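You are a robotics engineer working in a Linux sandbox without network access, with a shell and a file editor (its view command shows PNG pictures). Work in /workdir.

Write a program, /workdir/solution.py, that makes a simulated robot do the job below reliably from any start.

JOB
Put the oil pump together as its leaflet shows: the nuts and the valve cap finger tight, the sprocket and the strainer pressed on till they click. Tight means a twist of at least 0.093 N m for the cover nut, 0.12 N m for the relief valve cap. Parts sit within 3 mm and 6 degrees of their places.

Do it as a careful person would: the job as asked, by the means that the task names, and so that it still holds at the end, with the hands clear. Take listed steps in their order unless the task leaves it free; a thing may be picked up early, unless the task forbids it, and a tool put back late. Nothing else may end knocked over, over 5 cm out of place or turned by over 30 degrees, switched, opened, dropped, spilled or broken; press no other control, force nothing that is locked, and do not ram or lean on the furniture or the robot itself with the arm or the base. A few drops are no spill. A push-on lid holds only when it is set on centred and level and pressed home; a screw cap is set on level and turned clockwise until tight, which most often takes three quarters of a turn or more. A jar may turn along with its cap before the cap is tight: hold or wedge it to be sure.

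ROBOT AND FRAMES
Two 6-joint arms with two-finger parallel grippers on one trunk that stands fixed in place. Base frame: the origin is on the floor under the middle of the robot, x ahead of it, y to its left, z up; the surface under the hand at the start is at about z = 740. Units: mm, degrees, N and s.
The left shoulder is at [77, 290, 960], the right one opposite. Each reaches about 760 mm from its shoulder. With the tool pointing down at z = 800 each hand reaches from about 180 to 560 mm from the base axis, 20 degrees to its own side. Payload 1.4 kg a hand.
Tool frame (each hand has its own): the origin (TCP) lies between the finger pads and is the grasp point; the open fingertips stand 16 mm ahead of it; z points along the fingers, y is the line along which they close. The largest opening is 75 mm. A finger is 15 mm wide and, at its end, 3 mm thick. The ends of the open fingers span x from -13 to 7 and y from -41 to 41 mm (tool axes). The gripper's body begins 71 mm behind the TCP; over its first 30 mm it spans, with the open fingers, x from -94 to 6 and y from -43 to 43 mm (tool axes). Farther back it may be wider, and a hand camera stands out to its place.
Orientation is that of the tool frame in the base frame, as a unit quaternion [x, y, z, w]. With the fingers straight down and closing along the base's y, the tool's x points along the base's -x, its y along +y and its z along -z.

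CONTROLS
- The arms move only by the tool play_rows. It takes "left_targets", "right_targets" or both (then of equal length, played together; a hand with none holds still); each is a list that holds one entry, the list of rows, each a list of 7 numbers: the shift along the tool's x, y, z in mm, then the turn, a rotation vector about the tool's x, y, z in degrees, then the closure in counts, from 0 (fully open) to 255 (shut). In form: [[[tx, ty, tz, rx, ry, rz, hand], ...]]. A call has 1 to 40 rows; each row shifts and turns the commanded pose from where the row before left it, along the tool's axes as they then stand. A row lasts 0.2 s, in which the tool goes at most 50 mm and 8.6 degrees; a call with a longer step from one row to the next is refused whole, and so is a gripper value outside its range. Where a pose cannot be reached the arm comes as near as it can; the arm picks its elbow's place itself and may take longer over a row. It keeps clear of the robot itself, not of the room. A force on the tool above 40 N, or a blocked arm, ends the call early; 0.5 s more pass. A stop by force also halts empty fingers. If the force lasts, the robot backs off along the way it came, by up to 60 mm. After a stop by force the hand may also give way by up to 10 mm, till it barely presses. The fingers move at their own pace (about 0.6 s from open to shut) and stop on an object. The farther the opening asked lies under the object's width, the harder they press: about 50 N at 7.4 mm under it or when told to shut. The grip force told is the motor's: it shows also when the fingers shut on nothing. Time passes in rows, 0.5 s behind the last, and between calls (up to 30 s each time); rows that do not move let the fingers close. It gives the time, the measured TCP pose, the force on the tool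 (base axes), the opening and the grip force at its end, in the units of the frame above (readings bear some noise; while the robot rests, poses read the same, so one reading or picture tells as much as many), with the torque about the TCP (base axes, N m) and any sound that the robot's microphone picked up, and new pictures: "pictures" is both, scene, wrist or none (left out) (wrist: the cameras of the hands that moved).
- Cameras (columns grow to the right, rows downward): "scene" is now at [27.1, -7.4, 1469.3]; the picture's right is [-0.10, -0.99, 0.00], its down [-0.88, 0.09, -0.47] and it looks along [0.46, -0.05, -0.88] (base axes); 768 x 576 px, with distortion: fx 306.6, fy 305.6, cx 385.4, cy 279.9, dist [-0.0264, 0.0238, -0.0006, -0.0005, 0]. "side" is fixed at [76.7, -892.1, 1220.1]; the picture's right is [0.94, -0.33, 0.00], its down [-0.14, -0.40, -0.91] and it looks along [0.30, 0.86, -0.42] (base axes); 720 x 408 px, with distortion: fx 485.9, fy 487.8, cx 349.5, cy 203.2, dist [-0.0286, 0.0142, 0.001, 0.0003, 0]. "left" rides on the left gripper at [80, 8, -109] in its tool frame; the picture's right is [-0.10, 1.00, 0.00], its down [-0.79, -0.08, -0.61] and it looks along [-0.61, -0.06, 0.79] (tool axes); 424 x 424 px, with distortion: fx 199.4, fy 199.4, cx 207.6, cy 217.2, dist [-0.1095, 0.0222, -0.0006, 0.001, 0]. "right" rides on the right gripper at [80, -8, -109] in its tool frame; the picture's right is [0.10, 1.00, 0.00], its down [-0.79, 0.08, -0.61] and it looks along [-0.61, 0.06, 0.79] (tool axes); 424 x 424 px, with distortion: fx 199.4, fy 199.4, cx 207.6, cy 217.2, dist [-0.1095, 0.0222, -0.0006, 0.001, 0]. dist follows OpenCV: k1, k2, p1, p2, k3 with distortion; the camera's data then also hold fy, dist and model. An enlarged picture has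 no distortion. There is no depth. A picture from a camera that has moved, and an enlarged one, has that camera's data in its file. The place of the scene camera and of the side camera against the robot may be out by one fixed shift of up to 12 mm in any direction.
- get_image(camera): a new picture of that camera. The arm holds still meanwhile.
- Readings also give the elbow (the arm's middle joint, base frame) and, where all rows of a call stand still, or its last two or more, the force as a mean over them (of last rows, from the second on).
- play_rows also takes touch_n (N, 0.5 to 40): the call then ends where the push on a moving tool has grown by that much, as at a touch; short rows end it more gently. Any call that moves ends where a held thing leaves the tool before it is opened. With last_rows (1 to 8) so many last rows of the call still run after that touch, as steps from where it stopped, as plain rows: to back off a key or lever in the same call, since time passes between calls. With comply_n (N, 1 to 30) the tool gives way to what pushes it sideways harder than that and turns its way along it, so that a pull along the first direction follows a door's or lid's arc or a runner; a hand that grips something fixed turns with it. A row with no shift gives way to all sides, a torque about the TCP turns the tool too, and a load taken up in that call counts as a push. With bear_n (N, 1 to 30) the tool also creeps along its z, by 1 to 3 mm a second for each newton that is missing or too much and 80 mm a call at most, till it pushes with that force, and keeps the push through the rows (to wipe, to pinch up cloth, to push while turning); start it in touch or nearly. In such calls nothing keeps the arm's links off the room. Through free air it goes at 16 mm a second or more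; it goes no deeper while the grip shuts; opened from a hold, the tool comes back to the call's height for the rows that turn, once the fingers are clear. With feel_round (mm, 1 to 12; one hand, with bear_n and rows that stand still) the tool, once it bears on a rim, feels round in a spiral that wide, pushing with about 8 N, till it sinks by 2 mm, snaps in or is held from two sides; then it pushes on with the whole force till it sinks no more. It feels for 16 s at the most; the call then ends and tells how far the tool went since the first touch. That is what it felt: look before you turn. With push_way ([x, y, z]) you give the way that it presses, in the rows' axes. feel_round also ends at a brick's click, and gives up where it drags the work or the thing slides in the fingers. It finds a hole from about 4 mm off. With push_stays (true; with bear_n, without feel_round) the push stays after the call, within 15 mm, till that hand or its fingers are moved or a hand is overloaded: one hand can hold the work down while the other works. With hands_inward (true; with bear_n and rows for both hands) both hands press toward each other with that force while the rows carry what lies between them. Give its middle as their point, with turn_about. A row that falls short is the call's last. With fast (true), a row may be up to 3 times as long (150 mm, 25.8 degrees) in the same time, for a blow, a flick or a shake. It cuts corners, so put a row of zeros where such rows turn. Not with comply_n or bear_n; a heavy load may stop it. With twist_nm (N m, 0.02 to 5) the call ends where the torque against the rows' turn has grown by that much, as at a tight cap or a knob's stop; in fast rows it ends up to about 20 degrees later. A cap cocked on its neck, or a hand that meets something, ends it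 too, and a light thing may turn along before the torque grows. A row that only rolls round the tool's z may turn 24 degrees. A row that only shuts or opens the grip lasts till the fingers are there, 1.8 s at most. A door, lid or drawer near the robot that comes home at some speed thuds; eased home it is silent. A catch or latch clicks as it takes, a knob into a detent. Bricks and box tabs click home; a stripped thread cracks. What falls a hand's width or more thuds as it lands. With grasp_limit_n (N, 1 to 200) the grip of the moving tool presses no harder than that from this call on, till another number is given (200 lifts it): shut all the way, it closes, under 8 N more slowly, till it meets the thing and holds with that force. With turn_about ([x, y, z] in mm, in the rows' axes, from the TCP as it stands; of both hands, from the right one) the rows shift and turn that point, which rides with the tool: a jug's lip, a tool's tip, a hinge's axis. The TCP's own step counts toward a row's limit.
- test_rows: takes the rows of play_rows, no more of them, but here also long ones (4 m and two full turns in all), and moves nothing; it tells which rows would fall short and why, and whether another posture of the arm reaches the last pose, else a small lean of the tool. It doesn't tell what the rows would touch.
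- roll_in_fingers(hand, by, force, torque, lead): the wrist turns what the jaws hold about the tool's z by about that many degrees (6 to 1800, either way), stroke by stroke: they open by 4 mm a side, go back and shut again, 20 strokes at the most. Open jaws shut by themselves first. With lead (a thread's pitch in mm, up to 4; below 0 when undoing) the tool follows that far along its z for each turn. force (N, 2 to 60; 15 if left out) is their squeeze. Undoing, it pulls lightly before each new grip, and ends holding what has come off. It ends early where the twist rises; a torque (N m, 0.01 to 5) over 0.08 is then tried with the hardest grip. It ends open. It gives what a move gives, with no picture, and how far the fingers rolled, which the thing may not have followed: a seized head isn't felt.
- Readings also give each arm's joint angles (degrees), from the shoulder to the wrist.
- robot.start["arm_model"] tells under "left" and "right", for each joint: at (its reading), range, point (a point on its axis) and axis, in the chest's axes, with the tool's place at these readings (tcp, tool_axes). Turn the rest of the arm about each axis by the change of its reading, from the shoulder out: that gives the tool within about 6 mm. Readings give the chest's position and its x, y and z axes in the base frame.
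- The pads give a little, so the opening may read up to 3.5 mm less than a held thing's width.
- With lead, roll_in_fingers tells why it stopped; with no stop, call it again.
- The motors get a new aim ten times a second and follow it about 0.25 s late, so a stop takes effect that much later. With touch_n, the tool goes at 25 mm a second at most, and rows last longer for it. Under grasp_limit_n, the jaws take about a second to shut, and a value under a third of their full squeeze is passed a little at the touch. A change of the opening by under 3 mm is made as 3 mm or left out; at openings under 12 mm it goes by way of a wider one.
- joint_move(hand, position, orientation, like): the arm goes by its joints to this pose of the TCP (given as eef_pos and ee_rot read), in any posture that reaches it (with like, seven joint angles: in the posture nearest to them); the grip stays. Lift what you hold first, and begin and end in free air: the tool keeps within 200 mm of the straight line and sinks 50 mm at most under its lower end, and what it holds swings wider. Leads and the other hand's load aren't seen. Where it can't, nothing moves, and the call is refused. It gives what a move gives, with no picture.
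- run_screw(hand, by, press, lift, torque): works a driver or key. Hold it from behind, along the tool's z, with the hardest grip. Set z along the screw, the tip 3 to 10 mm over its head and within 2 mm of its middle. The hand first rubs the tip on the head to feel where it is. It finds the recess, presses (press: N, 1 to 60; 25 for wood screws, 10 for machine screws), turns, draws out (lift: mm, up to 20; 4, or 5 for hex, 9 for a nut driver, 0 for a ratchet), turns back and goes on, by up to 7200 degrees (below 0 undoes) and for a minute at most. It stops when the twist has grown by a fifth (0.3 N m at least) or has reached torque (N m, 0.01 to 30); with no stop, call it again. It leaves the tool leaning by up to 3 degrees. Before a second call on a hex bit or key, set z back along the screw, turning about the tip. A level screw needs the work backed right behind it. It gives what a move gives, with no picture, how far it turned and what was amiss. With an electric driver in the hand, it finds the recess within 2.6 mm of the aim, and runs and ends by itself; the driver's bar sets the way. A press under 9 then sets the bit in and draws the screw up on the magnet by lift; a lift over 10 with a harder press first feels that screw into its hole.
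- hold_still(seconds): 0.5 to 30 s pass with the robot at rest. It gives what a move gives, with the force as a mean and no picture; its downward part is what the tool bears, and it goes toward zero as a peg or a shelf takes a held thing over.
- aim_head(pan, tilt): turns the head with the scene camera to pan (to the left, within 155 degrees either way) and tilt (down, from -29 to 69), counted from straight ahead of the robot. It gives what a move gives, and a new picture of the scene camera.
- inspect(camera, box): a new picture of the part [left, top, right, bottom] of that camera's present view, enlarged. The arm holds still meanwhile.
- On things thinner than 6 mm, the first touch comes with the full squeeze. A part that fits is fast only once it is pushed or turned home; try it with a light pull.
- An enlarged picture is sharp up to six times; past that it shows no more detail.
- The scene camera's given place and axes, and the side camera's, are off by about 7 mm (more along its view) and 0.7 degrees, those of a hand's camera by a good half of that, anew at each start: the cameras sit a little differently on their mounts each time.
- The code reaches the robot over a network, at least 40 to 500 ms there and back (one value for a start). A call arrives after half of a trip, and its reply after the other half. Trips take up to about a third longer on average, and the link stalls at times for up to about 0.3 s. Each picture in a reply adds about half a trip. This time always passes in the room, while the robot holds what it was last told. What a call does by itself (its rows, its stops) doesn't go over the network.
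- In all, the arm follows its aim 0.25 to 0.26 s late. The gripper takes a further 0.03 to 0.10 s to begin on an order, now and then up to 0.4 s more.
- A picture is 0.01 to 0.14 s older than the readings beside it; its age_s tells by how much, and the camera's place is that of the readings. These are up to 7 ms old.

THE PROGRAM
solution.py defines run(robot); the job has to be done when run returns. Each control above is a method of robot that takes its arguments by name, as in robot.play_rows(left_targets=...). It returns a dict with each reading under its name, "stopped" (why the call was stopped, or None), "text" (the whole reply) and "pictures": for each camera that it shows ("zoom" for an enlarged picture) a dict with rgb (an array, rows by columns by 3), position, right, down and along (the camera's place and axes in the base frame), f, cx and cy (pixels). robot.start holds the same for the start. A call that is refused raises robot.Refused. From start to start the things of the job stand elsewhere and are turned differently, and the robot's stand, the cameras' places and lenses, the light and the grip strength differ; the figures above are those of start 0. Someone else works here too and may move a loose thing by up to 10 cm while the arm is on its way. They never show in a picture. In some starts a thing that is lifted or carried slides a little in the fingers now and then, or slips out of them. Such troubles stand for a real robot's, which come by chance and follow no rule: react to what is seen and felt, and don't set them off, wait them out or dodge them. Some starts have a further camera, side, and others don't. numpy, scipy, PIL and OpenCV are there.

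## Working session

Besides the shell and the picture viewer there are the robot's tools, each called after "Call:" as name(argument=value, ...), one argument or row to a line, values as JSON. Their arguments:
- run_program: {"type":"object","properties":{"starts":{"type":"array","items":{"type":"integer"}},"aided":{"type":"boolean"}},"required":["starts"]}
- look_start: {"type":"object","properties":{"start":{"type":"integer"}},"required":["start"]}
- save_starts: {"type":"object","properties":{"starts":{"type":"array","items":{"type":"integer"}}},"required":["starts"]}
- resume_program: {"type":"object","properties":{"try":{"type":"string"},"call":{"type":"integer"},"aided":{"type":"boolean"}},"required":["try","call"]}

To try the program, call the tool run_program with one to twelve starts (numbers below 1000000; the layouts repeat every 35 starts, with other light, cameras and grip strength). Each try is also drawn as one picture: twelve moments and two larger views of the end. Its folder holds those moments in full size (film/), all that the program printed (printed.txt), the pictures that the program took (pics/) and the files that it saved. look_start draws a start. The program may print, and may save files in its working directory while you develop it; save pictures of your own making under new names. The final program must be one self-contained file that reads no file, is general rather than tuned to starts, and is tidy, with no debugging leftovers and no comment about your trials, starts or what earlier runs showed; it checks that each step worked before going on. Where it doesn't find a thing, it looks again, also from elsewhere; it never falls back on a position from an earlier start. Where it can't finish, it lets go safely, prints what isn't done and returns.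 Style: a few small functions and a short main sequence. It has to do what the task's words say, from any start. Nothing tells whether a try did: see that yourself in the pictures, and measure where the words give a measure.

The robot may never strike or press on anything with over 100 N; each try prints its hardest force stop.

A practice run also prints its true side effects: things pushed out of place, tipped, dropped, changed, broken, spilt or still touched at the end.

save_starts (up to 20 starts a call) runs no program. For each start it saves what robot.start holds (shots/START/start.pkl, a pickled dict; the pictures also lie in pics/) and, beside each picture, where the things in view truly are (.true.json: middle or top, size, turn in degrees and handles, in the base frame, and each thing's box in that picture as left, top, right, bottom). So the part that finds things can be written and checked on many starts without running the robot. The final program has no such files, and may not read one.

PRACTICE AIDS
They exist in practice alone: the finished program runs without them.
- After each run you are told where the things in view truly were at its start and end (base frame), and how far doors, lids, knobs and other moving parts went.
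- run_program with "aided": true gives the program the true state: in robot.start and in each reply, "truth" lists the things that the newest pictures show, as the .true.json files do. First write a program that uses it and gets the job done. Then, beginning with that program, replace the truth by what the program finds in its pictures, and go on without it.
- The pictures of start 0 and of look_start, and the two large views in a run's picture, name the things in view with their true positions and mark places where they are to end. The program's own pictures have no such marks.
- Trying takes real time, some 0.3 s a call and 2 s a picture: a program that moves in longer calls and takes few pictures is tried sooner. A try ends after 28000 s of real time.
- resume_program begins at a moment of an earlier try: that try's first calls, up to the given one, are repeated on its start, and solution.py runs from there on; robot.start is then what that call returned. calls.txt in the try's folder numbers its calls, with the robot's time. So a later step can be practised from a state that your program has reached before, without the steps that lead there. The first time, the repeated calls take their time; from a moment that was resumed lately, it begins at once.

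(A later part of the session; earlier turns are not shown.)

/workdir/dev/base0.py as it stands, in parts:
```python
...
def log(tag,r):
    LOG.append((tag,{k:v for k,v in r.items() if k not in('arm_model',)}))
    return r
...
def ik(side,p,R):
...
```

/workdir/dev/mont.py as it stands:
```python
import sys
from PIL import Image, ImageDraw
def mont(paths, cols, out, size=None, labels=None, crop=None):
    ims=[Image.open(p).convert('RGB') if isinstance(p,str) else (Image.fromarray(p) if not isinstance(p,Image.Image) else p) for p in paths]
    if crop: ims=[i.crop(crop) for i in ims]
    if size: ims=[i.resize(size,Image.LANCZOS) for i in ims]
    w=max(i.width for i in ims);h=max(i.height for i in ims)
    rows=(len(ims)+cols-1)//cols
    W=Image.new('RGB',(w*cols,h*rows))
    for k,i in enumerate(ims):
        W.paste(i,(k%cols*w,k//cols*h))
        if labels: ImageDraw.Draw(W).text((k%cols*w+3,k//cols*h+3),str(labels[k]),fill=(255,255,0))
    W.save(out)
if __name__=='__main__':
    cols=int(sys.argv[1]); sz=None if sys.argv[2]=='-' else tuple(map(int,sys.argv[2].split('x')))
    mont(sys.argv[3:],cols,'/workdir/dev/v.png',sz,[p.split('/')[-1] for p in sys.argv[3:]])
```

```bash
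cd /workdir/dev; ls -l --time-style=full-iso ../runs/005_*/log.pkl; python3 - <<'E'
import pickle,numpy as np
from base0 import *
from mont import mont
np.set_printoptions(suppress=True,linewidth=200,precision=2)
Lg=pickle.load(open('../runs/005_start0/log.pkl','rb'))
ims=[r['pictures']['zoom']['rgb'] for t,r in Lg if t in('fing','fing2')]
ims2=[r['pictures']['zoom']['rgb'] for t,r in Lg if t in('fingside',)]
mont(ims[:3]+[i[:,100:676] for i in ims2]+[[r['pictures']['scene']['rgb'] for t,r in Lg if t=='scene'][0]],3,'v.png')
print([(r.get('left_grip_width'),r.get('right_grip_width')) for t,r in Lg if t in('fing','fing2')])
for t,r in [x for x in Lg if x[0]=='fr'][::2]:
    qc=ik(1,*r['cmd']); q=ik(1,r['left_eef_pos'],Rot.from_quat(r['left_ee_rot']).as_matrix())
    print(r['cmd'][0],np.array(r['left_eef_pos'])-r['cmd'][0],q-qc,r['left_force'])
for s in (0,8,13,19):
  Lg=pickle.load(open(f'../runs/005_start{s}/log.pkl','rb'))
  for h,side in(('left',1),('right',-1)):
    E=[]
    for t,r in Lg:
        if t=='w' and h in r['pictures']:
            qc=ik(side,*r['cmd']); q=ik(side,r[h+'_eef_pos'],Rot.from_quat(r[h+'_ee_rot']).as_matrix()); E.append(q-qc)
    print(s,h,np.min(E,0),np.max(E,0))
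E
```

```text
-rw-r--r-- 1 agent agent 42554593 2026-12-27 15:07:18.567791517 +0000 ../runs/005_start0/log.pkl
-rw-r--r-- 1 agent agent 42562248 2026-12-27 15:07:12.243791251 +0000 ../runs/005_start13/log.pkl
-rw-r--r-- 1 agent agent 42520934 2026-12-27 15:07:09.183791122 +0000 ../runs/005_start19/log.pkl
-rw-r--r-- 1 agent agent 42530325 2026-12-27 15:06:45.307790114 +0000 ../runs/005_start8/log.pkl
[(None, None), (None, None), (None, None), (None, None), (None, None), (None, None)]
[401.5 200.  900. ] [-0.9 -0.6 -2. ] [-0.2   0.17  0.25 -0.18 -0.09  0.19] [-2.3, 0.5, -0.5]
[404.5 200.  900. ] [-1.2 -0.5  0. ] [-0.2  -0.33  0.49 -0.26 -0.13  0.08] [-4.0, 0.9, -0.5]
[407.5 200.  900. ] [-1.3 -1.1  0.8] [-0.23 -0.59  0.66 -0.42 -0.04 -0.09] [-1.8, 0.4, -0.3]
[404.5 200.  900. ] [ 1.6 -0.4  0.8] [-0.02  0.   -0.25 -0.1  -0.04  0.13] [2.5, -1.5, 0.9]
[401.5 200.  900. ] [-0.3  0.3 -1.8] [-0.01  0.56 -0.35  0.36 -0.05  0.16] [1.6, -1.0, 0.9]
[398.5 200.  900. ] [-0.9  0.7 -1. ] [ 0.02  0.26 -0.08  0.29 -0.06  0.18] [1.0, -0.3, 0.7]
[395.5 200.  900. ] [-0.5  0.7 -1.8] [ 0.02  0.38 -0.08  0.16 -0.06  0.3 ] [1.9, 0.1, -0.5]
[392.5 200.  900. ] [-0.9  1.4 -2.2] [ 0.1   0.27  0.18  0.01 -0.06  0.38] [4.2, -0.9, 0.6]
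[395.5 200.  900. ] [-1.9  0.7 -0.4] [-0.04 -0.2   0.44  0.   -0.09  0.11] [-2.2, 1.5, -1.6]
[398.5 200.  900. ] [-0.6  1.1  0.3] [ 0.07 -0.31  0.39 -0.18 -0.13  0.11] [-3.6, 2.5, -0.7]
[400.  201.5 900. ] [-0.1 -0.4  0.2] [-0.08 -0.34  0.41 -0.41 -0.04 -0.04] [-0.2, 0.4, -0.2]
[400.  204.5 900. ] [ 0.7 -1.3  0.3] [-0.17 -0.11  0.05 -0.27 -0.04 -0.14] [0.7, -0.6, 0.8]
[400.  207.5 900. ] [-0.2 -1.1 -0.8] [-0.22  0.18 -0.07  0.01 -0.1  -0.07] [-0.3, -1.0, 0.9]
[400.  204.5 900. ] [-1.2  0.3 -0.4] [-0.08 -0.14  0.33 -0.06 -0.1   0.2 ] [-0.4, 0.2, -1.8]
[400.  201.5 900. ] [-0.5  1.9 -0.2] [ 0.19 -0.21  0.37 -0.15 -0.11  0.23] [-0.9, 1.0, -0.6]
[400.  198.5 900. ] [ 0.5  2.2 -0.2] [ 0.29 -0.36  0.54 -0.52 -0.04  0.44] [-0.3, 0.0, 0.2]
[400.  195.5 900. ] [0.2 2.6 0.1] [ 0.3  -0.34  0.47 -0.34 -0.14  0.34] [-4.1, 1.5, 0.7]
[400.  192.5 900. ] [0.1 1.9 0.4] [ 0.19 -0.33  0.38 -0.26 -0.14  0.34] [-1.6, 0.1, -1.3]
[400.  195.5 900. ] [ 0.5 -0.1  0.1] [-0.01 -0.22  0.26 -0.38 -0.04  0.02] [2.1, 0.1, 0.7]
[400.  198.5 900. ] [ 0.1 -0.5 -0.4] [-0.12  0.09 -0.04 -0.04 -0.11 -0.08] [2.2, -0.9, 0.0]
[400.  200.  901.5] [-1.6 -1.5 -2.5] [-0.32  0.21  0.32 -0.18 -0.07 -0.15] [0.6, 0.6, -1.4]
[400.  200.  904.5] [-1.9  0.1 -4.6] [-0.09  0.35  0.64 -0.4  -0.05 -0.05] [-1.0, 0.0, 0.1]
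[400.  200.  907.5] [-1.8 -0.1 -4.6] [-0.11  0.37  0.6  -0.39 -0.05 -0.08] [0.1, 0.7, -1.2]
[400.  200.  904.5] [-1.3  0.  -2. ] [-0.08  0.37 -0.    0.21 -0.05 -0.04] [0.6, 0.5, 0.5]
[400.  200.  901.5] [-1.2  0.  -0.6] [-0.08  0.23 -0.12  0.36 -0.06 -0.04] [0.7, -0.5, 0.8]
[400.  200.  898.5] [-0.6 -0.1 -0.2] [-0.03  0.11 -0.08  0.2   0.03  0.  ] [0.9, -0.3, 0.9]
[400.  200.  895.5] [-1.6  0.1  0.5] [-0.09 -0.14  0.14  0.24 -0.09 -0.06] [1.0, 0.0, -0.1]
[400.  200.  892.5] [-0.7  0.1  1.5] [-0.01 -0.12 -0.14  0.38  0.01  0.02] [0.2, -0.7, -0.3]
[400.  200.  895.5] [-1.2  0.  -1.3] [-0.04  0.03  0.3  -0.1   0.03 -0.01] [0.9, 0.3, -0.3]
[400.  200.  898.5] [-1.5  0.1 -1.9] [-0.04  0.09  0.36 -0.11  0.04  0.  ] [-0.7, 0.8, 0.5]
0 left [-0.32 -0.65 -1.51 -0.51 -0.39 -0.54] [0.22 0.82 0.95 0.68 0.51 0.2 ]
0 right [-0.2  -0.26 -0.65 -0.29 -0.48 -0.47] [0.24 0.84 0.38 0.56 0.33 0.51]
8 left [-0.19 -0.56 -0.29 -0.46 -0.44 -0.4 ] [0.34 0.52 0.67 0.46 0.49 0.48]
8 right [-0.29 -0.93 -0.39 -0.61 -0.45 -0.45] [0.25 0.54 1.11 0.28 0.45 0.57]
13 left [-0.2  -0.48 -0.5  -0.5  -0.45 -0.51] [0.31 0.77 0.55 0.48 0.34 0.5 ]
13 right [-0.21 -0.46 -0.55 -0.58 -0.52 -0.5 ] [0.22 0.79 0.76 0.42 0.39 0.57]
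19 left [-0.25 -0.62 -0.85 -0.55 -0.49 -0.5 ] [0.28 0.9  0.77 0.72 0.45 0.6 ]
19 right [-0.21 -0.52 -1.53 -0.41 -0.38 -0.18] [0.21 0.59 0.58 0.59 0.33 0.6 ]
```

View /workdir/dev/v.png

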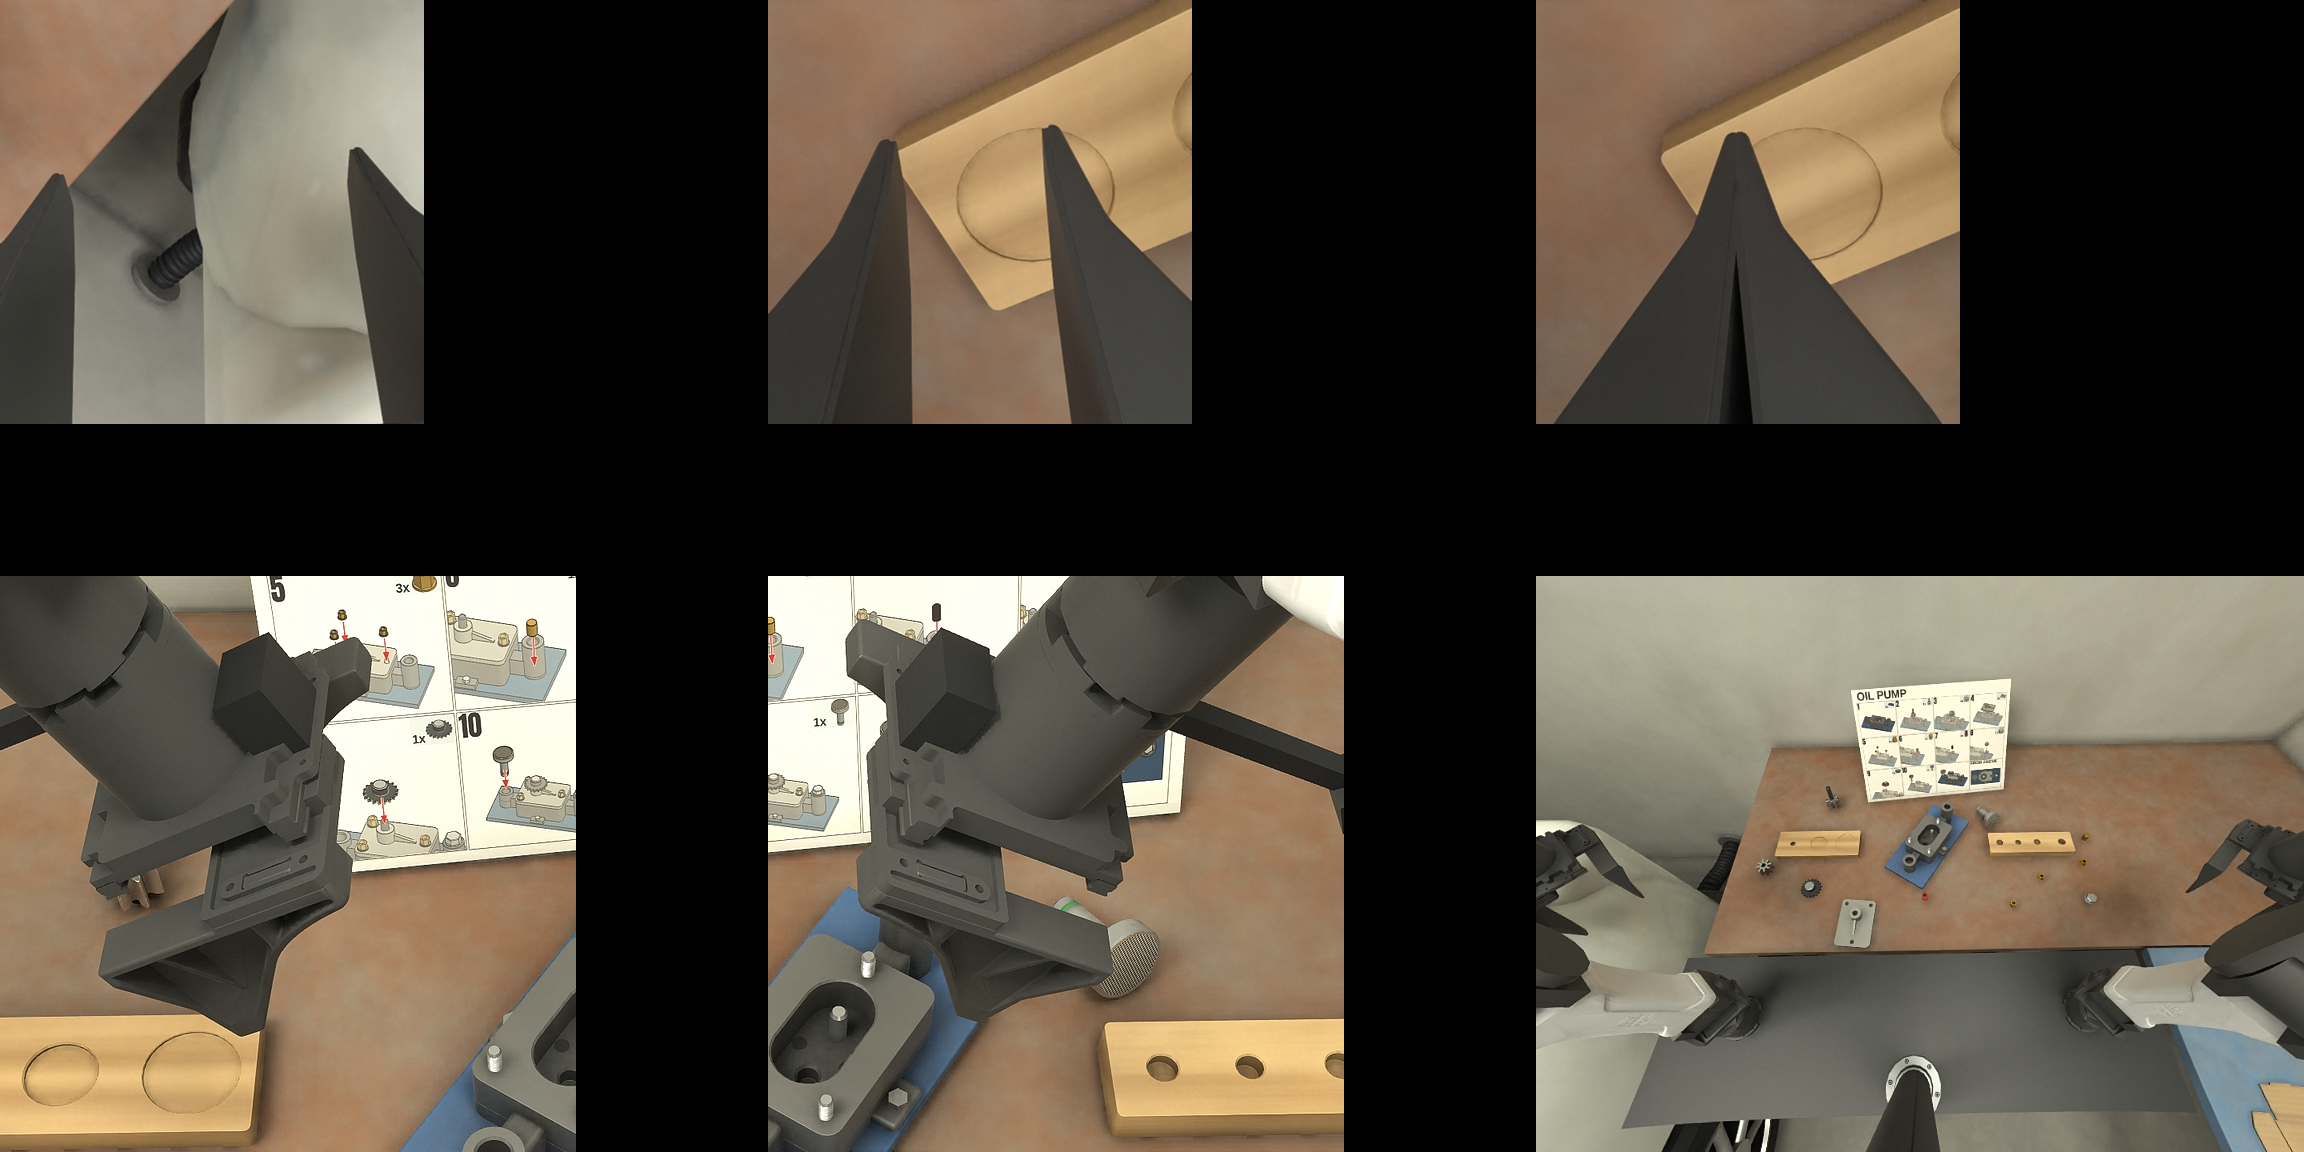

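```bash
cd /workdir/dev; cat > vis0.py <<'E'
import numpy as np, cv2
from scipy.spatial.transform import Rotation as Rot
def turn(v): return cv2.Rodrigues(np.radians(np.asarray(v,float)))[0]
def frame(p=(0,0,0),R=None):
    T=np.eye(4); T[:3,3]=p
    if R is not None: T[:3,:3]=R
    return T
def apply(T,P): return np.asarray(P)@T[:3,:3].T+T[:3,3]
inv=np.linalg.inv
def disc(r,x=0,y=0,n=32,phase=0):
    a=np.radians(phase)+np.arange(n)*2*np.pi/n
    return np.c_[x+r*np.cos(a),y+r*np.sin(a)]
def oblong(lx,ly,r,x=0,y=0,n=6):
    a=np.linspace(0,np.pi/2,n)
    return np.vstack([np.c_[x+sx*(lx/2-r)+r*np.cos(a+k*np.pi/2),y+sy*(ly/2-r)+r*np.sin(a+k*np.pi/2)] for k,(sx,sy) in enumerate([(1,1),(-1,1),(-1,-1),(1,-1)])])
def toothed(n,flank):
    half=[(r,-w) for r,w in flank]+[(r,w) for r,w in flank[::-1]]
    return np.vstack([np.array(half)@turn([0,0,360*k/n])[:2,:2].T for k in range(n)])
class Shape:
    """prisms: (z0,z1,[loops as (points, top bevel, bottom bevel)])"""
    def __init__(s,prisms,step=2.,counts=None):
        s.prisms=[];P=[];T=[];O=[];F=[];I=[];s.counts=[];cnt=iter(counts or [])
        def add(a,b,out,faces,tag):
            n=next(cnt) if counts else max(1,int(round(np.linalg.norm(b-a)/step)));s.counts.append(n)
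            t=(np.arange(n)[:,None]+.5)/n;P.append(a+t*(b-a))
            for L,v in((T,(b-a)/np.linalg.norm(b-a)),(O,out),(F,faces),(I,tag)):L.append(np.tile(v,(n,1)))
        for pi,(z0,z1,*loops) in enumerate(prisms):
            A=[]
            for k,(L,top,bot) in enumerate(loops):
                L=L[::-1] if k else L
                L=L[np.linalg.norm(L-np.roll(L,1,0),axis=1)>1e-6]
                E=np.roll(L,-1,0)-L;N=np.c_[E[:,1],-E[:,0]]/np.linalg.norm(E,axis=1)[:,None];Np=np.roll(N,1,0)
                M=(N+Np)/(1+(N*Np).sum(1))[:,None];A.append(np.c_[L,E])
                rings=[]
                if top is not None: rings+=[(z1,top)]+([(z1-top,0)] if top else [])
                if bot is not None: rings+=[(z0,bot)]+([(z0+bot,0)] if bot else [])
                for ri,(z,c) in enumerate(rings):
                    Q=np.c_[L-M*c,np.full(len(L),z)]
                    for i in range(len(L)): add(Q[i],Q[(i+1)%len(L)],np.r_[N[i]*(c+.1),0],np.zeros(4),(pi,k,ri))
                for i in range(len(L)):
                    add(np.r_[L[i],z0+(bot or 0)],np.r_[L[i],z1-(top or 0)],np.r_[M[i]*.1,0],np.zeros(4) if N[i]@Np[i]<.6 else np.r_[N[i],Np[i]],(pi,k,9))
            s.prisms.append((z0,z1,np.vstack(A)))
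        s.P,s.T,s.O,s.F,s.I=map(np.vstack,(P,T,O,F,I))
    def hides(s,P,eye):
        D=eye-P;hit=np.zeros(len(P),bool);dz=np.where(abs(D[:,2])<1e-9,1e-9,D[:,2])
        for z0,z1,A in s.prisms:
            t0=(z0+.05-P[:,2])/dz;t1=(z1-.05-P[:,2])/dz
            ta=np.maximum(np.minimum(t0,t1),0);tb=np.minimum(np.maximum(t0,t1),1)
            k=np.flatnonzero((ta<tb)&~hit);p=P[k];d=D[k]
            den=d[:,:1]*A[:,3]-d[:,1:2]*A[:,2]+1e-12;ax=A[:,0]-p[:,:1];ay=A[:,1]-p[:,1:2]
            u=(ax*d[:,1:2]-ay*d[:,:1])/den;t=(ax*A[:,3]-ay*A[:,2])/den;c=(u>=0)&(u<1)
            n0=(c&(t<ta[k,None])).sum(1);hit[k]=(n0%2==1)|((c&(t<tb[k,None])).sum(1)>n0)
        return hit
    def seen(s,eye):
        d=(eye-s.P)[:,:2];k=np.flatnonzero((d*s.F[:,:2]).sum(1)*(d*s.F[:,2:]).sum(1)<=0)
        return k[~s.hides(s.P[k]+s.O[k],eye)]
class View:
    def __init__(s,pic):
        s.rgb=pic['rgb'];s.T=frame(pic['position'],Rot.from_matrix(np.c_[pic['right'],pic['down'],pic['along']]).as_matrix())
        s.f=np.array([pic['f'],pic.get('fy',pic['f'])]);s.c=np.array([pic['cx'],pic['cy']]);s.dist=pic.get('dist')
        g=cv2.GaussianBlur(np.log(s.rgb.astype(np.float32)+20),(0,0),.8)
        s.g=np.dstack([cv2.Sobel(g,cv2.CV_32F,1,0)/8,cv2.Sobel(g,cv2.CV_32F,0,1)/8])
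    def px(s,Q):
        x=Q[:,:2]/Q[:,2:]
        if s.dist is not None:
            k1,k2,p1,p2,_=s.dist;r=(x*x).sum(1)[:,None];xy=x[:,0]*x[:,1]
            x=x*(1+k1*r+k2*r*r)+np.c_[2*p1*xy+p2*(r[:,0]+2*x[:,0]**2),p1*(r[:,0]+2*x[:,1]**2)+2*p2*xy]
        return x*s.f+s.c
    def match(s,shape,T,reach,k=None):
        """T: shape in camera. returns idx, target px, normals, strength"""
        if k is None: k=shape.seen(inv(T)[:3,3])
        Q=apply(T,shape.P[k]);ok=Q[:,2]>20;k=k[ok];Q=Q[ok];u=s.px(Q);t=s.px(Q+.1*shape.T[k]@T[:3,:3].T)-u
        n=np.c_[t[:,1],-t[:,0]]/np.linalg.norm(t,axis=1)[:,None]
        ok=(u>2).all(1)&(u<np.array(s.rgb.shape[1::-1])-3).all(1);k,u,n=k[ok],u[ok],n[ok]
        d=np.arange(-np.ceil(reach*2)-1,np.ceil(reach*2)+2)*.5
        m=(u[:,None]+d[:,None]*n[:,None]).astype(np.float32)
        gx=cv2.remap(s.g[...,:3],m,None,cv2.INTER_CUBIC);gy=cv2.remap(s.g[...,3:],m,None,cv2.INTER_CUBIC)
        a=np.linalg.norm(gx*n[:,None,:1]+gy*n[:,None,1:],axis=2);b=np.linalg.norm(gx*n[:,None,1:]-gy*n[:,None,:1],axis=2)
        c=a[:,1:-1];peak=(c>=a[:,:-2])&(c>a[:,2:]);st=np.maximum(c-1.5*b[:,1:-1],0)*peak;st=st/(st+.02)
        j=(st/(1+(d[1:-1]/reach*1.5)**2)).argmax(1);i=np.arange(len(j))
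        l,c,r=a[i,j],a[i,j+1],a[i,j+2];off=d[j+1]+.5*np.clip(.5*(l-r)/np.minimum(l-2*c+r,-1e-9),-1,1)
        return k,u+off[:,None]*n,n,st[i,j]
    def draw(s,shape,T,z=2,im=None):
        if im is None: im=cv2.resize((255*(s.rgb/255.)**.6).astype(np.uint8),None,fx=z,fy=z,interpolation=cv2.INTER_CUBIC)
        k=shape.seen(inv(T)[:3,3]);u=(s.px(apply(T,shape.P[k]))+.5)*z-.5
        for x,y in u:
            if abs(x)<5000 and abs(y)<5000: cv2.circle(im,(int(round(x*4)),int(round(y*4))),3,(0,255,0),-1,cv2.LINE_AA,2)
        return im
def step(T,x): return T@frame(x[:3],turn(x[3:]))
def fit(v,shape,T,reaches=(20,14,10,7,5,3,2,1.5,1.5),sig=(10,10,10,5,5,5)):
    for reach in reaches:
        k,q,n,w=v.match(shape,T,reach);P=shape.P[k]
        for it in range(3):
            f=lambda x:((v.px(apply(step(T,x),P))-q)*n).sum(1)
            r=f(np.zeros(6));J=np.stack([(f(e*.01)-r)*100 for e in np.eye(6)],1)
            W=w/(1+(r/(reach*.35))**2)**1.5
            H=J.T@(J*W[:,None])/max(1,reach/2)**2+np.diag(1/np.square(sig))*10
            T=step(T,-np.linalg.solve(H,J.T@(W*r)/max(1,reach/2)**2))
    return T,float(np.mean(w*(abs(r)<1)))
E
cat > geo_body.py <<'E'
from vis0 import *
G=dict(plate=10,plb=.8,top=53,bl=116,bw=84,br=10,pl=73,pr=20.5,pb=1,floor=28,vx=94,vr=17,vb=8.3,vc=1.5,sx=-94,sr=17,sb=9.3,sc=1.5,sz=53,s0=47,s1=-47,sy=30,str=4,stz=68.5,stc=1,px=16,pir=4.5,piz=52,pic=1.2,bx=-16,bor=6.2,boc=1.2,vz=72,plw=120,lugy=50,boltz=25.8)
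def body(G,counts=None):
    g=type('g',(),G)
    return Shape([(0,g.plate,(oblong(250,g.plw,.01,n=2),g.plb,None)),
     (g.floor,g.top,(oblong(g.bl,g.bw,g.br),0,None),(oblong(g.pl,2*g.pr,g.pr,n=9),g.pb,0)),
     (g.plate,g.floor,(oblong(g.bl,g.bw,g.br),None,0),(disc(g.bor,g.bx),g.boc,None)),
     (g.plate,g.vz,(disc(g.vr,g.vx),0,0),(disc(g.vb,g.vx),g.vc,None)),
     (g.plate,g.sz,(disc(g.sr,g.sx),0,0),(disc(g.sb,g.sx),g.sc,None)),
     (g.top,g.stz,(disc(g.str,g.s0,n=16),g.stc,None)),(g.top,g.stz,(disc(g.str,g.s1,g.sy,n=16),g.stc,None)),(g.top,g.stz,(disc(g.str,g.s1,-g.sy,n=16),g.stc,None)),
     (g.floor,g.piz,(disc(g.pir,g.px,n=16),g.pic,0))],step=2.5,counts=counts)
E
cat > cal1.py <<'E'
import pickle,sys
from geo_body import *
from mont import mont
np.set_printoptions(suppress=True,linewidth=200,precision=2)
B=body(G)
def coarse(v,shape,T,R=40):
    best=None
    mag=None
    k=shape.seen(inv(T)[:3,3])[::3]
    g=v.g[::2,::2]
    maps=[]
    for a in np.arange(8)*np.pi/8:
        c,s=np.cos(a),np.sin(a)
        m=np.maximum(np.linalg.norm(g[...,:3]*c+g[...,3:]*s,axis=2)-1.5*np.linalg.norm(g[...,:3]*s-g[...,3:]*c,axis=2),0)
        m=cv2.GaussianBlur(cv2.dilate(m/(m+.02),np.ones((3,3))),(0,0),1)
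        maps.append(np.pad(m,R))
    for roll in(-4,-2,0,2,4):
      for sc in(.96,1,1.04):
        T1=frame(R=turn([0,0,roll]))@T;T1[:3,3]*=sc
        Q=apply(T1,shape.P[k]);u=v.px(Q);t=v.px(Q+.1*shape.T[k]@T1[:3,:3].T)-u
        b=np.round(np.arctan2(-t[:,0],t[:,1])/np.pi*8).astype(int)%8;u=np.round(u/2).astype(int)
        S=np.zeros((2*R+1,2*R+1))
        for (x,y),j in zip(u,b):
            if 0<=x<g.shape[1] and 0<=y<g.shape[0]: S+=maps[j][y:y+2*R+1,x:x+2*R+1]
        y,x=np.unravel_index(S.argmax(),S.shape)
        if best is None or S.max()>best[0]: best=S.max(),T1,(x-R)*2,(y-R)*2
    _,T1,dx,dy=best
    return frame(R=turn(np.degrees([-dy/v.f[0],dx/v.f[0],0])))@T1
out=[]
for s in (0,8,13,19):
    Lg=pickle.load(open(f'../runs/005_start{s}/log.pkl','rb'))
    b=[t for t in Lg[0][1]['truth'] if t['name']=='oil pump body'][0]
    TB=frame([*b['centre'][:2],740],turn([0,0,b['yaw']]))
    ims=[]
    for i,(t,r) in enumerate(Lg):
        if t in('scenebody','wz'):
            v=View(r['pictures']['zoom']);T=coarse(v,B,inv(v.T)@TB,25)
            T,sc=fit(v,B,T,(8,6,4,3,2,2,1.5,1.5))
            E=TB@inv(T)
            w=Lg[i-1][1] if t=='wz' else None
            hand=list(w['pictures'])[0] if w else 'scene'
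            out.append(dict(s=s,hand=hand,pic=r['pictures']['zoom'],T=T,TB=TB,sc=sc,w={k:x for k,x in w.items() if k!='pictures'} if w else None))
            if s==0: print(s,hand,round(sc,2),E[:3,3]-v.T[:3,3],Rot.from_matrix(E[:3,:3]@v.T[:3,:3].T).as_rotvec(degrees=True))
            ims.append(v.draw(B,T,1))
    print(s,np.array([o['sc'] for o in out if o['s']==s]))
pickle.dump(out,open('cal1.pkl','wb'))
E
time python3 cal1.py
```

```text
0 scene 0.57 [-1.77 -8.62 -1.1 ] [-0.15 -0.06 -1.31]
0 left 0.44 [ 7.09  8.43 -2.95] [ 4.28  1.65 -1.77]
0 left 0.44 [ 5.42 -2.81  3.57] [ 4.36  0.54 -2.07]
0 left 0.49 [11.72 -6.97 -2.86] [ 4.23  2.15 -2.18]
0 left 0.48 [4.46 2.66 0.07] [ 5.22  0.29 -1.63]
0 left 0.47 [ 3.53  3.75 -0.87] [ 5.19  0.38 -1.53]
0 left 0.53 [11.29 -5.7  -6.04] [ 4.29  1.82 -2.02]
0 left 0.53 [ 1.15  4.03 -7.77] [ 2.54  1.31 -2.49]
0 left 0.45 [ 0.05  4.7  -3.59] [ 3.68  0.24 -1.95]
0 left 0.35 [7.01 8.85 4.35] [ 3.28  3.06 -0.8 ]
0 left 0.49 [10.37 -2.15  2.33] [ 3.88  1.41 -2.13]
0 left 0.44 [ 1.17  5.43 -9.84] [ 3.95  1.03 -2.56]
0 left 0.48 [ 7.3   8.53 -0.57] [ 4.02  1.61 -1.58]
0 left 0.46 [ 5.65  9.03 -1.17] [ 4.16  1.12 -1.48]
0 left 0.53 [ 6.19 -6.17 -5.24] [ 3.83  1.   -2.2 ]
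0 right 0.6 [0.51 6.57 8.17] [-0.38 -1.05  0.86]
0 right 0.52 [0.45 6.54 8.28] [-0.64 -0.8   1.04]
0 right 0.45 [-11.76   3.07   4.76] [ 0.58 -2.96  1.16]
0 right 0.32 [-5.07  3.45 -4.36] [ 0.07 -3.38 -0.19]
0 right 0.56 [0.57 6.89 8.77] [-0.54 -1.23  0.73]
0 right 0.4 [-10.87   6.79  -0.91] [-1.63 -3.84  0.62]
0 right 0.5 [2.95 2.68 5.59] [-0.27 -1.19  0.92]
0 right 0.42 [-7.76  8.36 -1.81] [-1.68 -2.39  0.71]
0 right 0.54 [-0.07  5.6   8.19] [ 0.05 -1.    0.76]
0 right 0.39 [-7.28  7.05 -0.03] [-1.7  -2.58  0.66]
0 right 0.58 [0.71 5.4  7.07] [ 0.08 -1.23  0.69]
0 right 0.46 [-10.49   8.57   1.25] [-1.97 -3.41  0.56]
0 right 0.59 [-0.51  7.3   9.17] [-1.02 -2.23  0.71]
0 right 0.45 [-6.32  3.67 -2.64] [-0.52 -2.47  1.05]
0 [0.57 0.44 0.44 0.49 0.48 0.47 0.53 0.53 0.45 0.35 0.49 0.44 0.48 0.46 0.53 0.6  0.52 0.45 0.32 0.56 0.4  0.5  0.42 0.54 0.39 0.58 0.46 0.59 0.45]
8 [0.48 0.41 0.42 0.49 0.43 0.46 0.52 0.46 0.5  0.51 0.43 0.46 0.48 0.51 0.41 0.49 0.48 0.55 0.55 0.47 0.56 0.33 0.55 0.43 0.59 0.54 0.57 0.52 0.3 ]
13 [0.55 0.48 0.42 0.46 0.49 0.44 0.55 0.57 0.5  0.51 0.54 0.48 0.47 0.33 0.42 0.53 0.55 0.52 0.5  0.25 0.56 0.56 0.46 0.47 0.49 0.51 0.55 0.46 0.53]
19 [0.45 0.6  0.58 0.49 0.56 0.55 0.43 0.57 0.58 0.48 0.45 0.46 0.6  0.51 0.57 0.49 0.58 0.51 0.57 0.53 0.53 0.48 0.51 0.51 0.45 0.46 0.56 0.57 0.43]
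real	0m16.653s
user	0m16.376s
sys	0m0.384s
```

```bash
cd /workdir/dev; cat > georef.py <<'E'
from vis0 import *
def refine(make,G,views,Ts,free,reaches=(4,3,2.5,2,1.5,1.5),sig=(10,10,10,5,5,5),pre=None):
    G=dict(G)
    for reach in reaches:
        S=make(G);D=[(make({**G,k:G[k]+.01},S.counts).P-S.P)*100 for k in free]
        H=np.eye(len(free))*1.;b=np.zeros(len(free));scs=[]
        for i,v in enumerate(views):
            Ts[i],sc=fit(v,S,Ts[i],(reach,reach),sig);T=Ts[i];scs.append(sc)
            k,q,n,w=v.match(S,T,reach);P=S.P[k]
            f=lambda T,P:((v.px(apply(T,P))-q)*n).sum(1)
            r=f(T,P);J=np.stack([(f(step(T,e*.01),P)-r)*100 for e in np.eye(6)],1);K=np.stack([(f(T,P+d[k]*.01)-r)*100 for d in D],1)
            W=w/(1+(r/(reach*.35))**2)**1.5
            A=np.linalg.inv(J.T@(J*W[:,None])+np.diag(1/np.square(sig))*10);C=J.T@(K*W[:,None])
            H+=K.T@(K*W[:,None])-C.T@A@C;b+=K.T@(W*r)-C.T@A@(J.T@(W*r))
        x=-np.linalg.solve(H,b)
        for k,d in zip(free,x): G[k]=round(float(G[k]+d*1.3),2)
    print('score',np.mean(scs).round(3),{k:G[k] for k in free})
    return G
E
cat > cal2.py <<'E'
import pickle
from geo_body import *
from georef import refine
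from mont import mont
out=pickle.load(open('cal1.pkl','rb'))
V=[View(o['pic']) for o in out[::2]];Ts=[o['T'] for o in out[::2]]
free=[k for k in G if k not in('vz','lugy','boltz')]
for i in range(3): G=refine(body,G,V,Ts,free)
S=body(G)
mont([V[i].draw(S,Ts[i],2) for i in (3,20)],2,'v.png')
pickle.dump(G,open('Gbody.pkl','wb'))
E
time python3 cal2.py
```

```text
Traceback (most recent call last):
  File "/workdir/dev/cal2.py", line 8, in <module>
    for i in range(3): G=refine(body,G,V,Ts,free)
                         ~~~~~~^^^^^^^^^^^^^^^^^^
  File "/workdir/dev/georef.py", line 5, in refine
    S=make(G);D=[(make({**G,k:G[k]+.01},S.counts).P-S.P)*100 for k in free]
                  ~~~~^^^^^^^^^^^^^^^^^^^^^^^^^^^
  File "/workdir/dev/geo_body.py", line 5, in body
    return Shape([(0,g.plate,(oblong(250,g.plw,.01,n=2),g.plb,None)),
  File "/workdir/dev/vis0.py", line 41, in __init__
    add(np.r_[L[i],z0+(bot or 0)],np.r_[L[i],z1-(top or 0)],np.r_[M[i]*.1,0],np.zeros(4) if N[i]@Np[i]<.6 else np.r_[N[i],Np[i]],(pi,k,9))
    ~~~^^^^^^^^^^^^^^^^^^^^^^^^^^^^^^^^^^^^^^^^^^^^^^^^^^^^^^^^^^^^^^^^^^^^^^^^^^^^^^^^^^^^^^^^^^^^^^^^^^^^^^^^^^^^^^^^^^^^^^^^^^^^^^^^^^^
  File "/workdir/dev/vis0.py", line 24, in add
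    n=next(cnt) if counts else max(1,int(round(np.linalg.norm(b-a)/step)));s.counts.append(n)
      ~~~~^^^^^
StopIteration

real	0m6.733s
user	0m10.587s
sys	0m0.287s
```

View /workdir/dev/v.png

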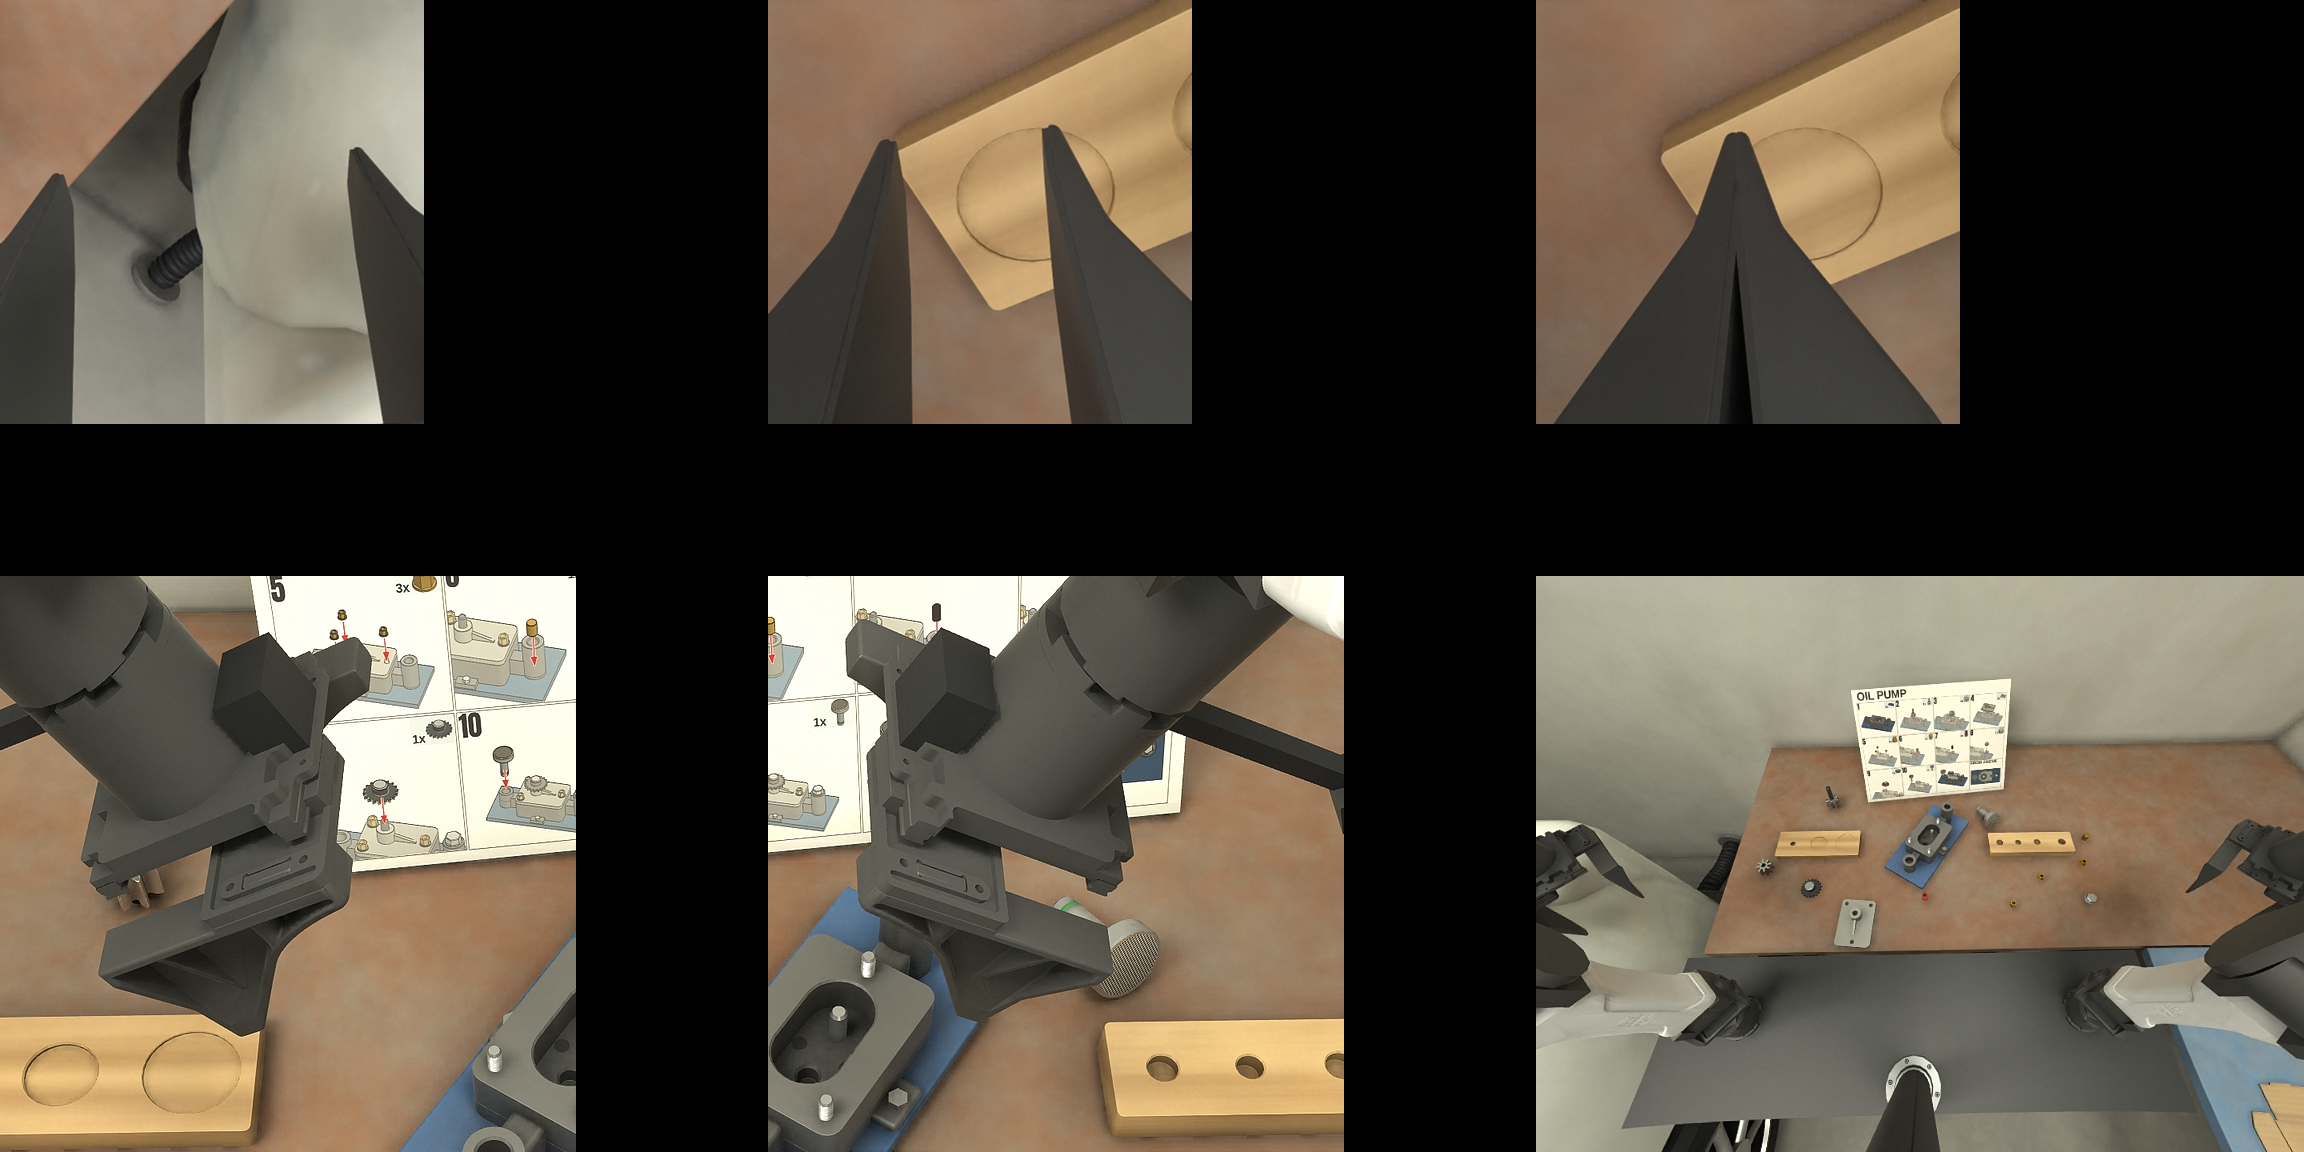

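```bash
cd /workdir/dev; export OPENBLAS_NUM_THREADS=1; sed -i 's/G\[k\]=round(float(G\[k\]+d\*1.3),2)/G[k]=round(float(G[k]+d*1.3),2) or .02/' georef.py; sed -i 's/L=L\[np.linalg.norm(L-np.roll(L,1,0),axis=1)>1e-6\]/L=L[np.linalg.norm(L-np.roll(L,1,0),axis=1)>.05]/; ' vis0.py; sed -i 's/oblong(250,g.plw,.01,n=2)/np.array([[1,1],[-1,1],[-1,-1],[1,-1]])*[125,g.plw\/2]/' geo_body.py; time python3 cal2.py
```

```text
score 0.695 {'plate': 11.04, 'plb': 0.01, 'top': 50.95, 'bl': 116.23, 'bw': 84.12, 'br': 10.07, 'pl': 73.27, 'pr': 20.6, 'pb': 0.11, 'floor': 26.45, 'vx': 94.25, 'vr': 16.85, 'vb': 8.2, 'vc': 1.57, 'sx': -92.29, 'sr': 16.92, 'sb': 9.25, 'sc': 1.56, 'sz': 51.85, 's0': 47.15, 's1': -46.16, 'sy': 30.1, 'str': 3.9, 'stz': 68.13, 'stc': 0.81, 'px': 16.06, 'pir': 4.55, 'piz': 51.38, 'pic': 0.59, 'bx': -16.1, 'bor': 5.91, 'boc': 1.64, 'plw': 119.68}
score 0.695 {'plate': 11.04, 'plb': 0.01, 'top': 50.89, 'bl': 116.16, 'bw': 84.08, 'br': 10.03, 'pl': 73.28, 'pr': 20.6, 'pb': 0.09, 'floor': 26.43, 'vx': 94.25, 'vr': 16.85, 'vb': 8.19, 'vc': 1.57, 'sx': -92.26, 'sr': 16.9, 'sb': 9.25, 'sc': 1.57, 'sz': 51.87, 's0': 47.13, 's1': -46.17, 'sy': 30.1, 'str': 3.77, 'stz': 68.15, 'stc': 0.67, 'px': 16.02, 'pir': 4.1, 'piz': 51.35, 'pic': 0.16, 'bx': -16.11, 'bor': 5.93, 'boc': 1.66, 'plw': 119.65}
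score 0.699 {'plate': 11.04, 'plb': 0.01, 'top': 50.89, 'bl': 116.17, 'bw': 84.09, 'br': 10.04, 'pl': 73.28, 'pr': 20.6, 'pb': 0.09, 'floor': 26.45, 'vx': 94.25, 'vr': 16.85, 'vb': 8.19, 'vc': 1.57, 'sx': -92.26, 'sr': 16.89, 'sb': 9.24, 'sc': 1.57, 'sz': 51.87, 's0': 47.12, 's1': -46.2, 'sy': 30.11, 'str': 3.39, 'stz': 68.18, 'stc': 0.29, 'px': 16.03, 'pir': 3.96, 'piz': 51.31, 'pic': 0.02, 'bx': -16.11, 'bor': 5.92, 'boc': 1.66, 'plw': 119.65}
real	0m53.473s
user	0m53.060s
sys	0m0.307s
```

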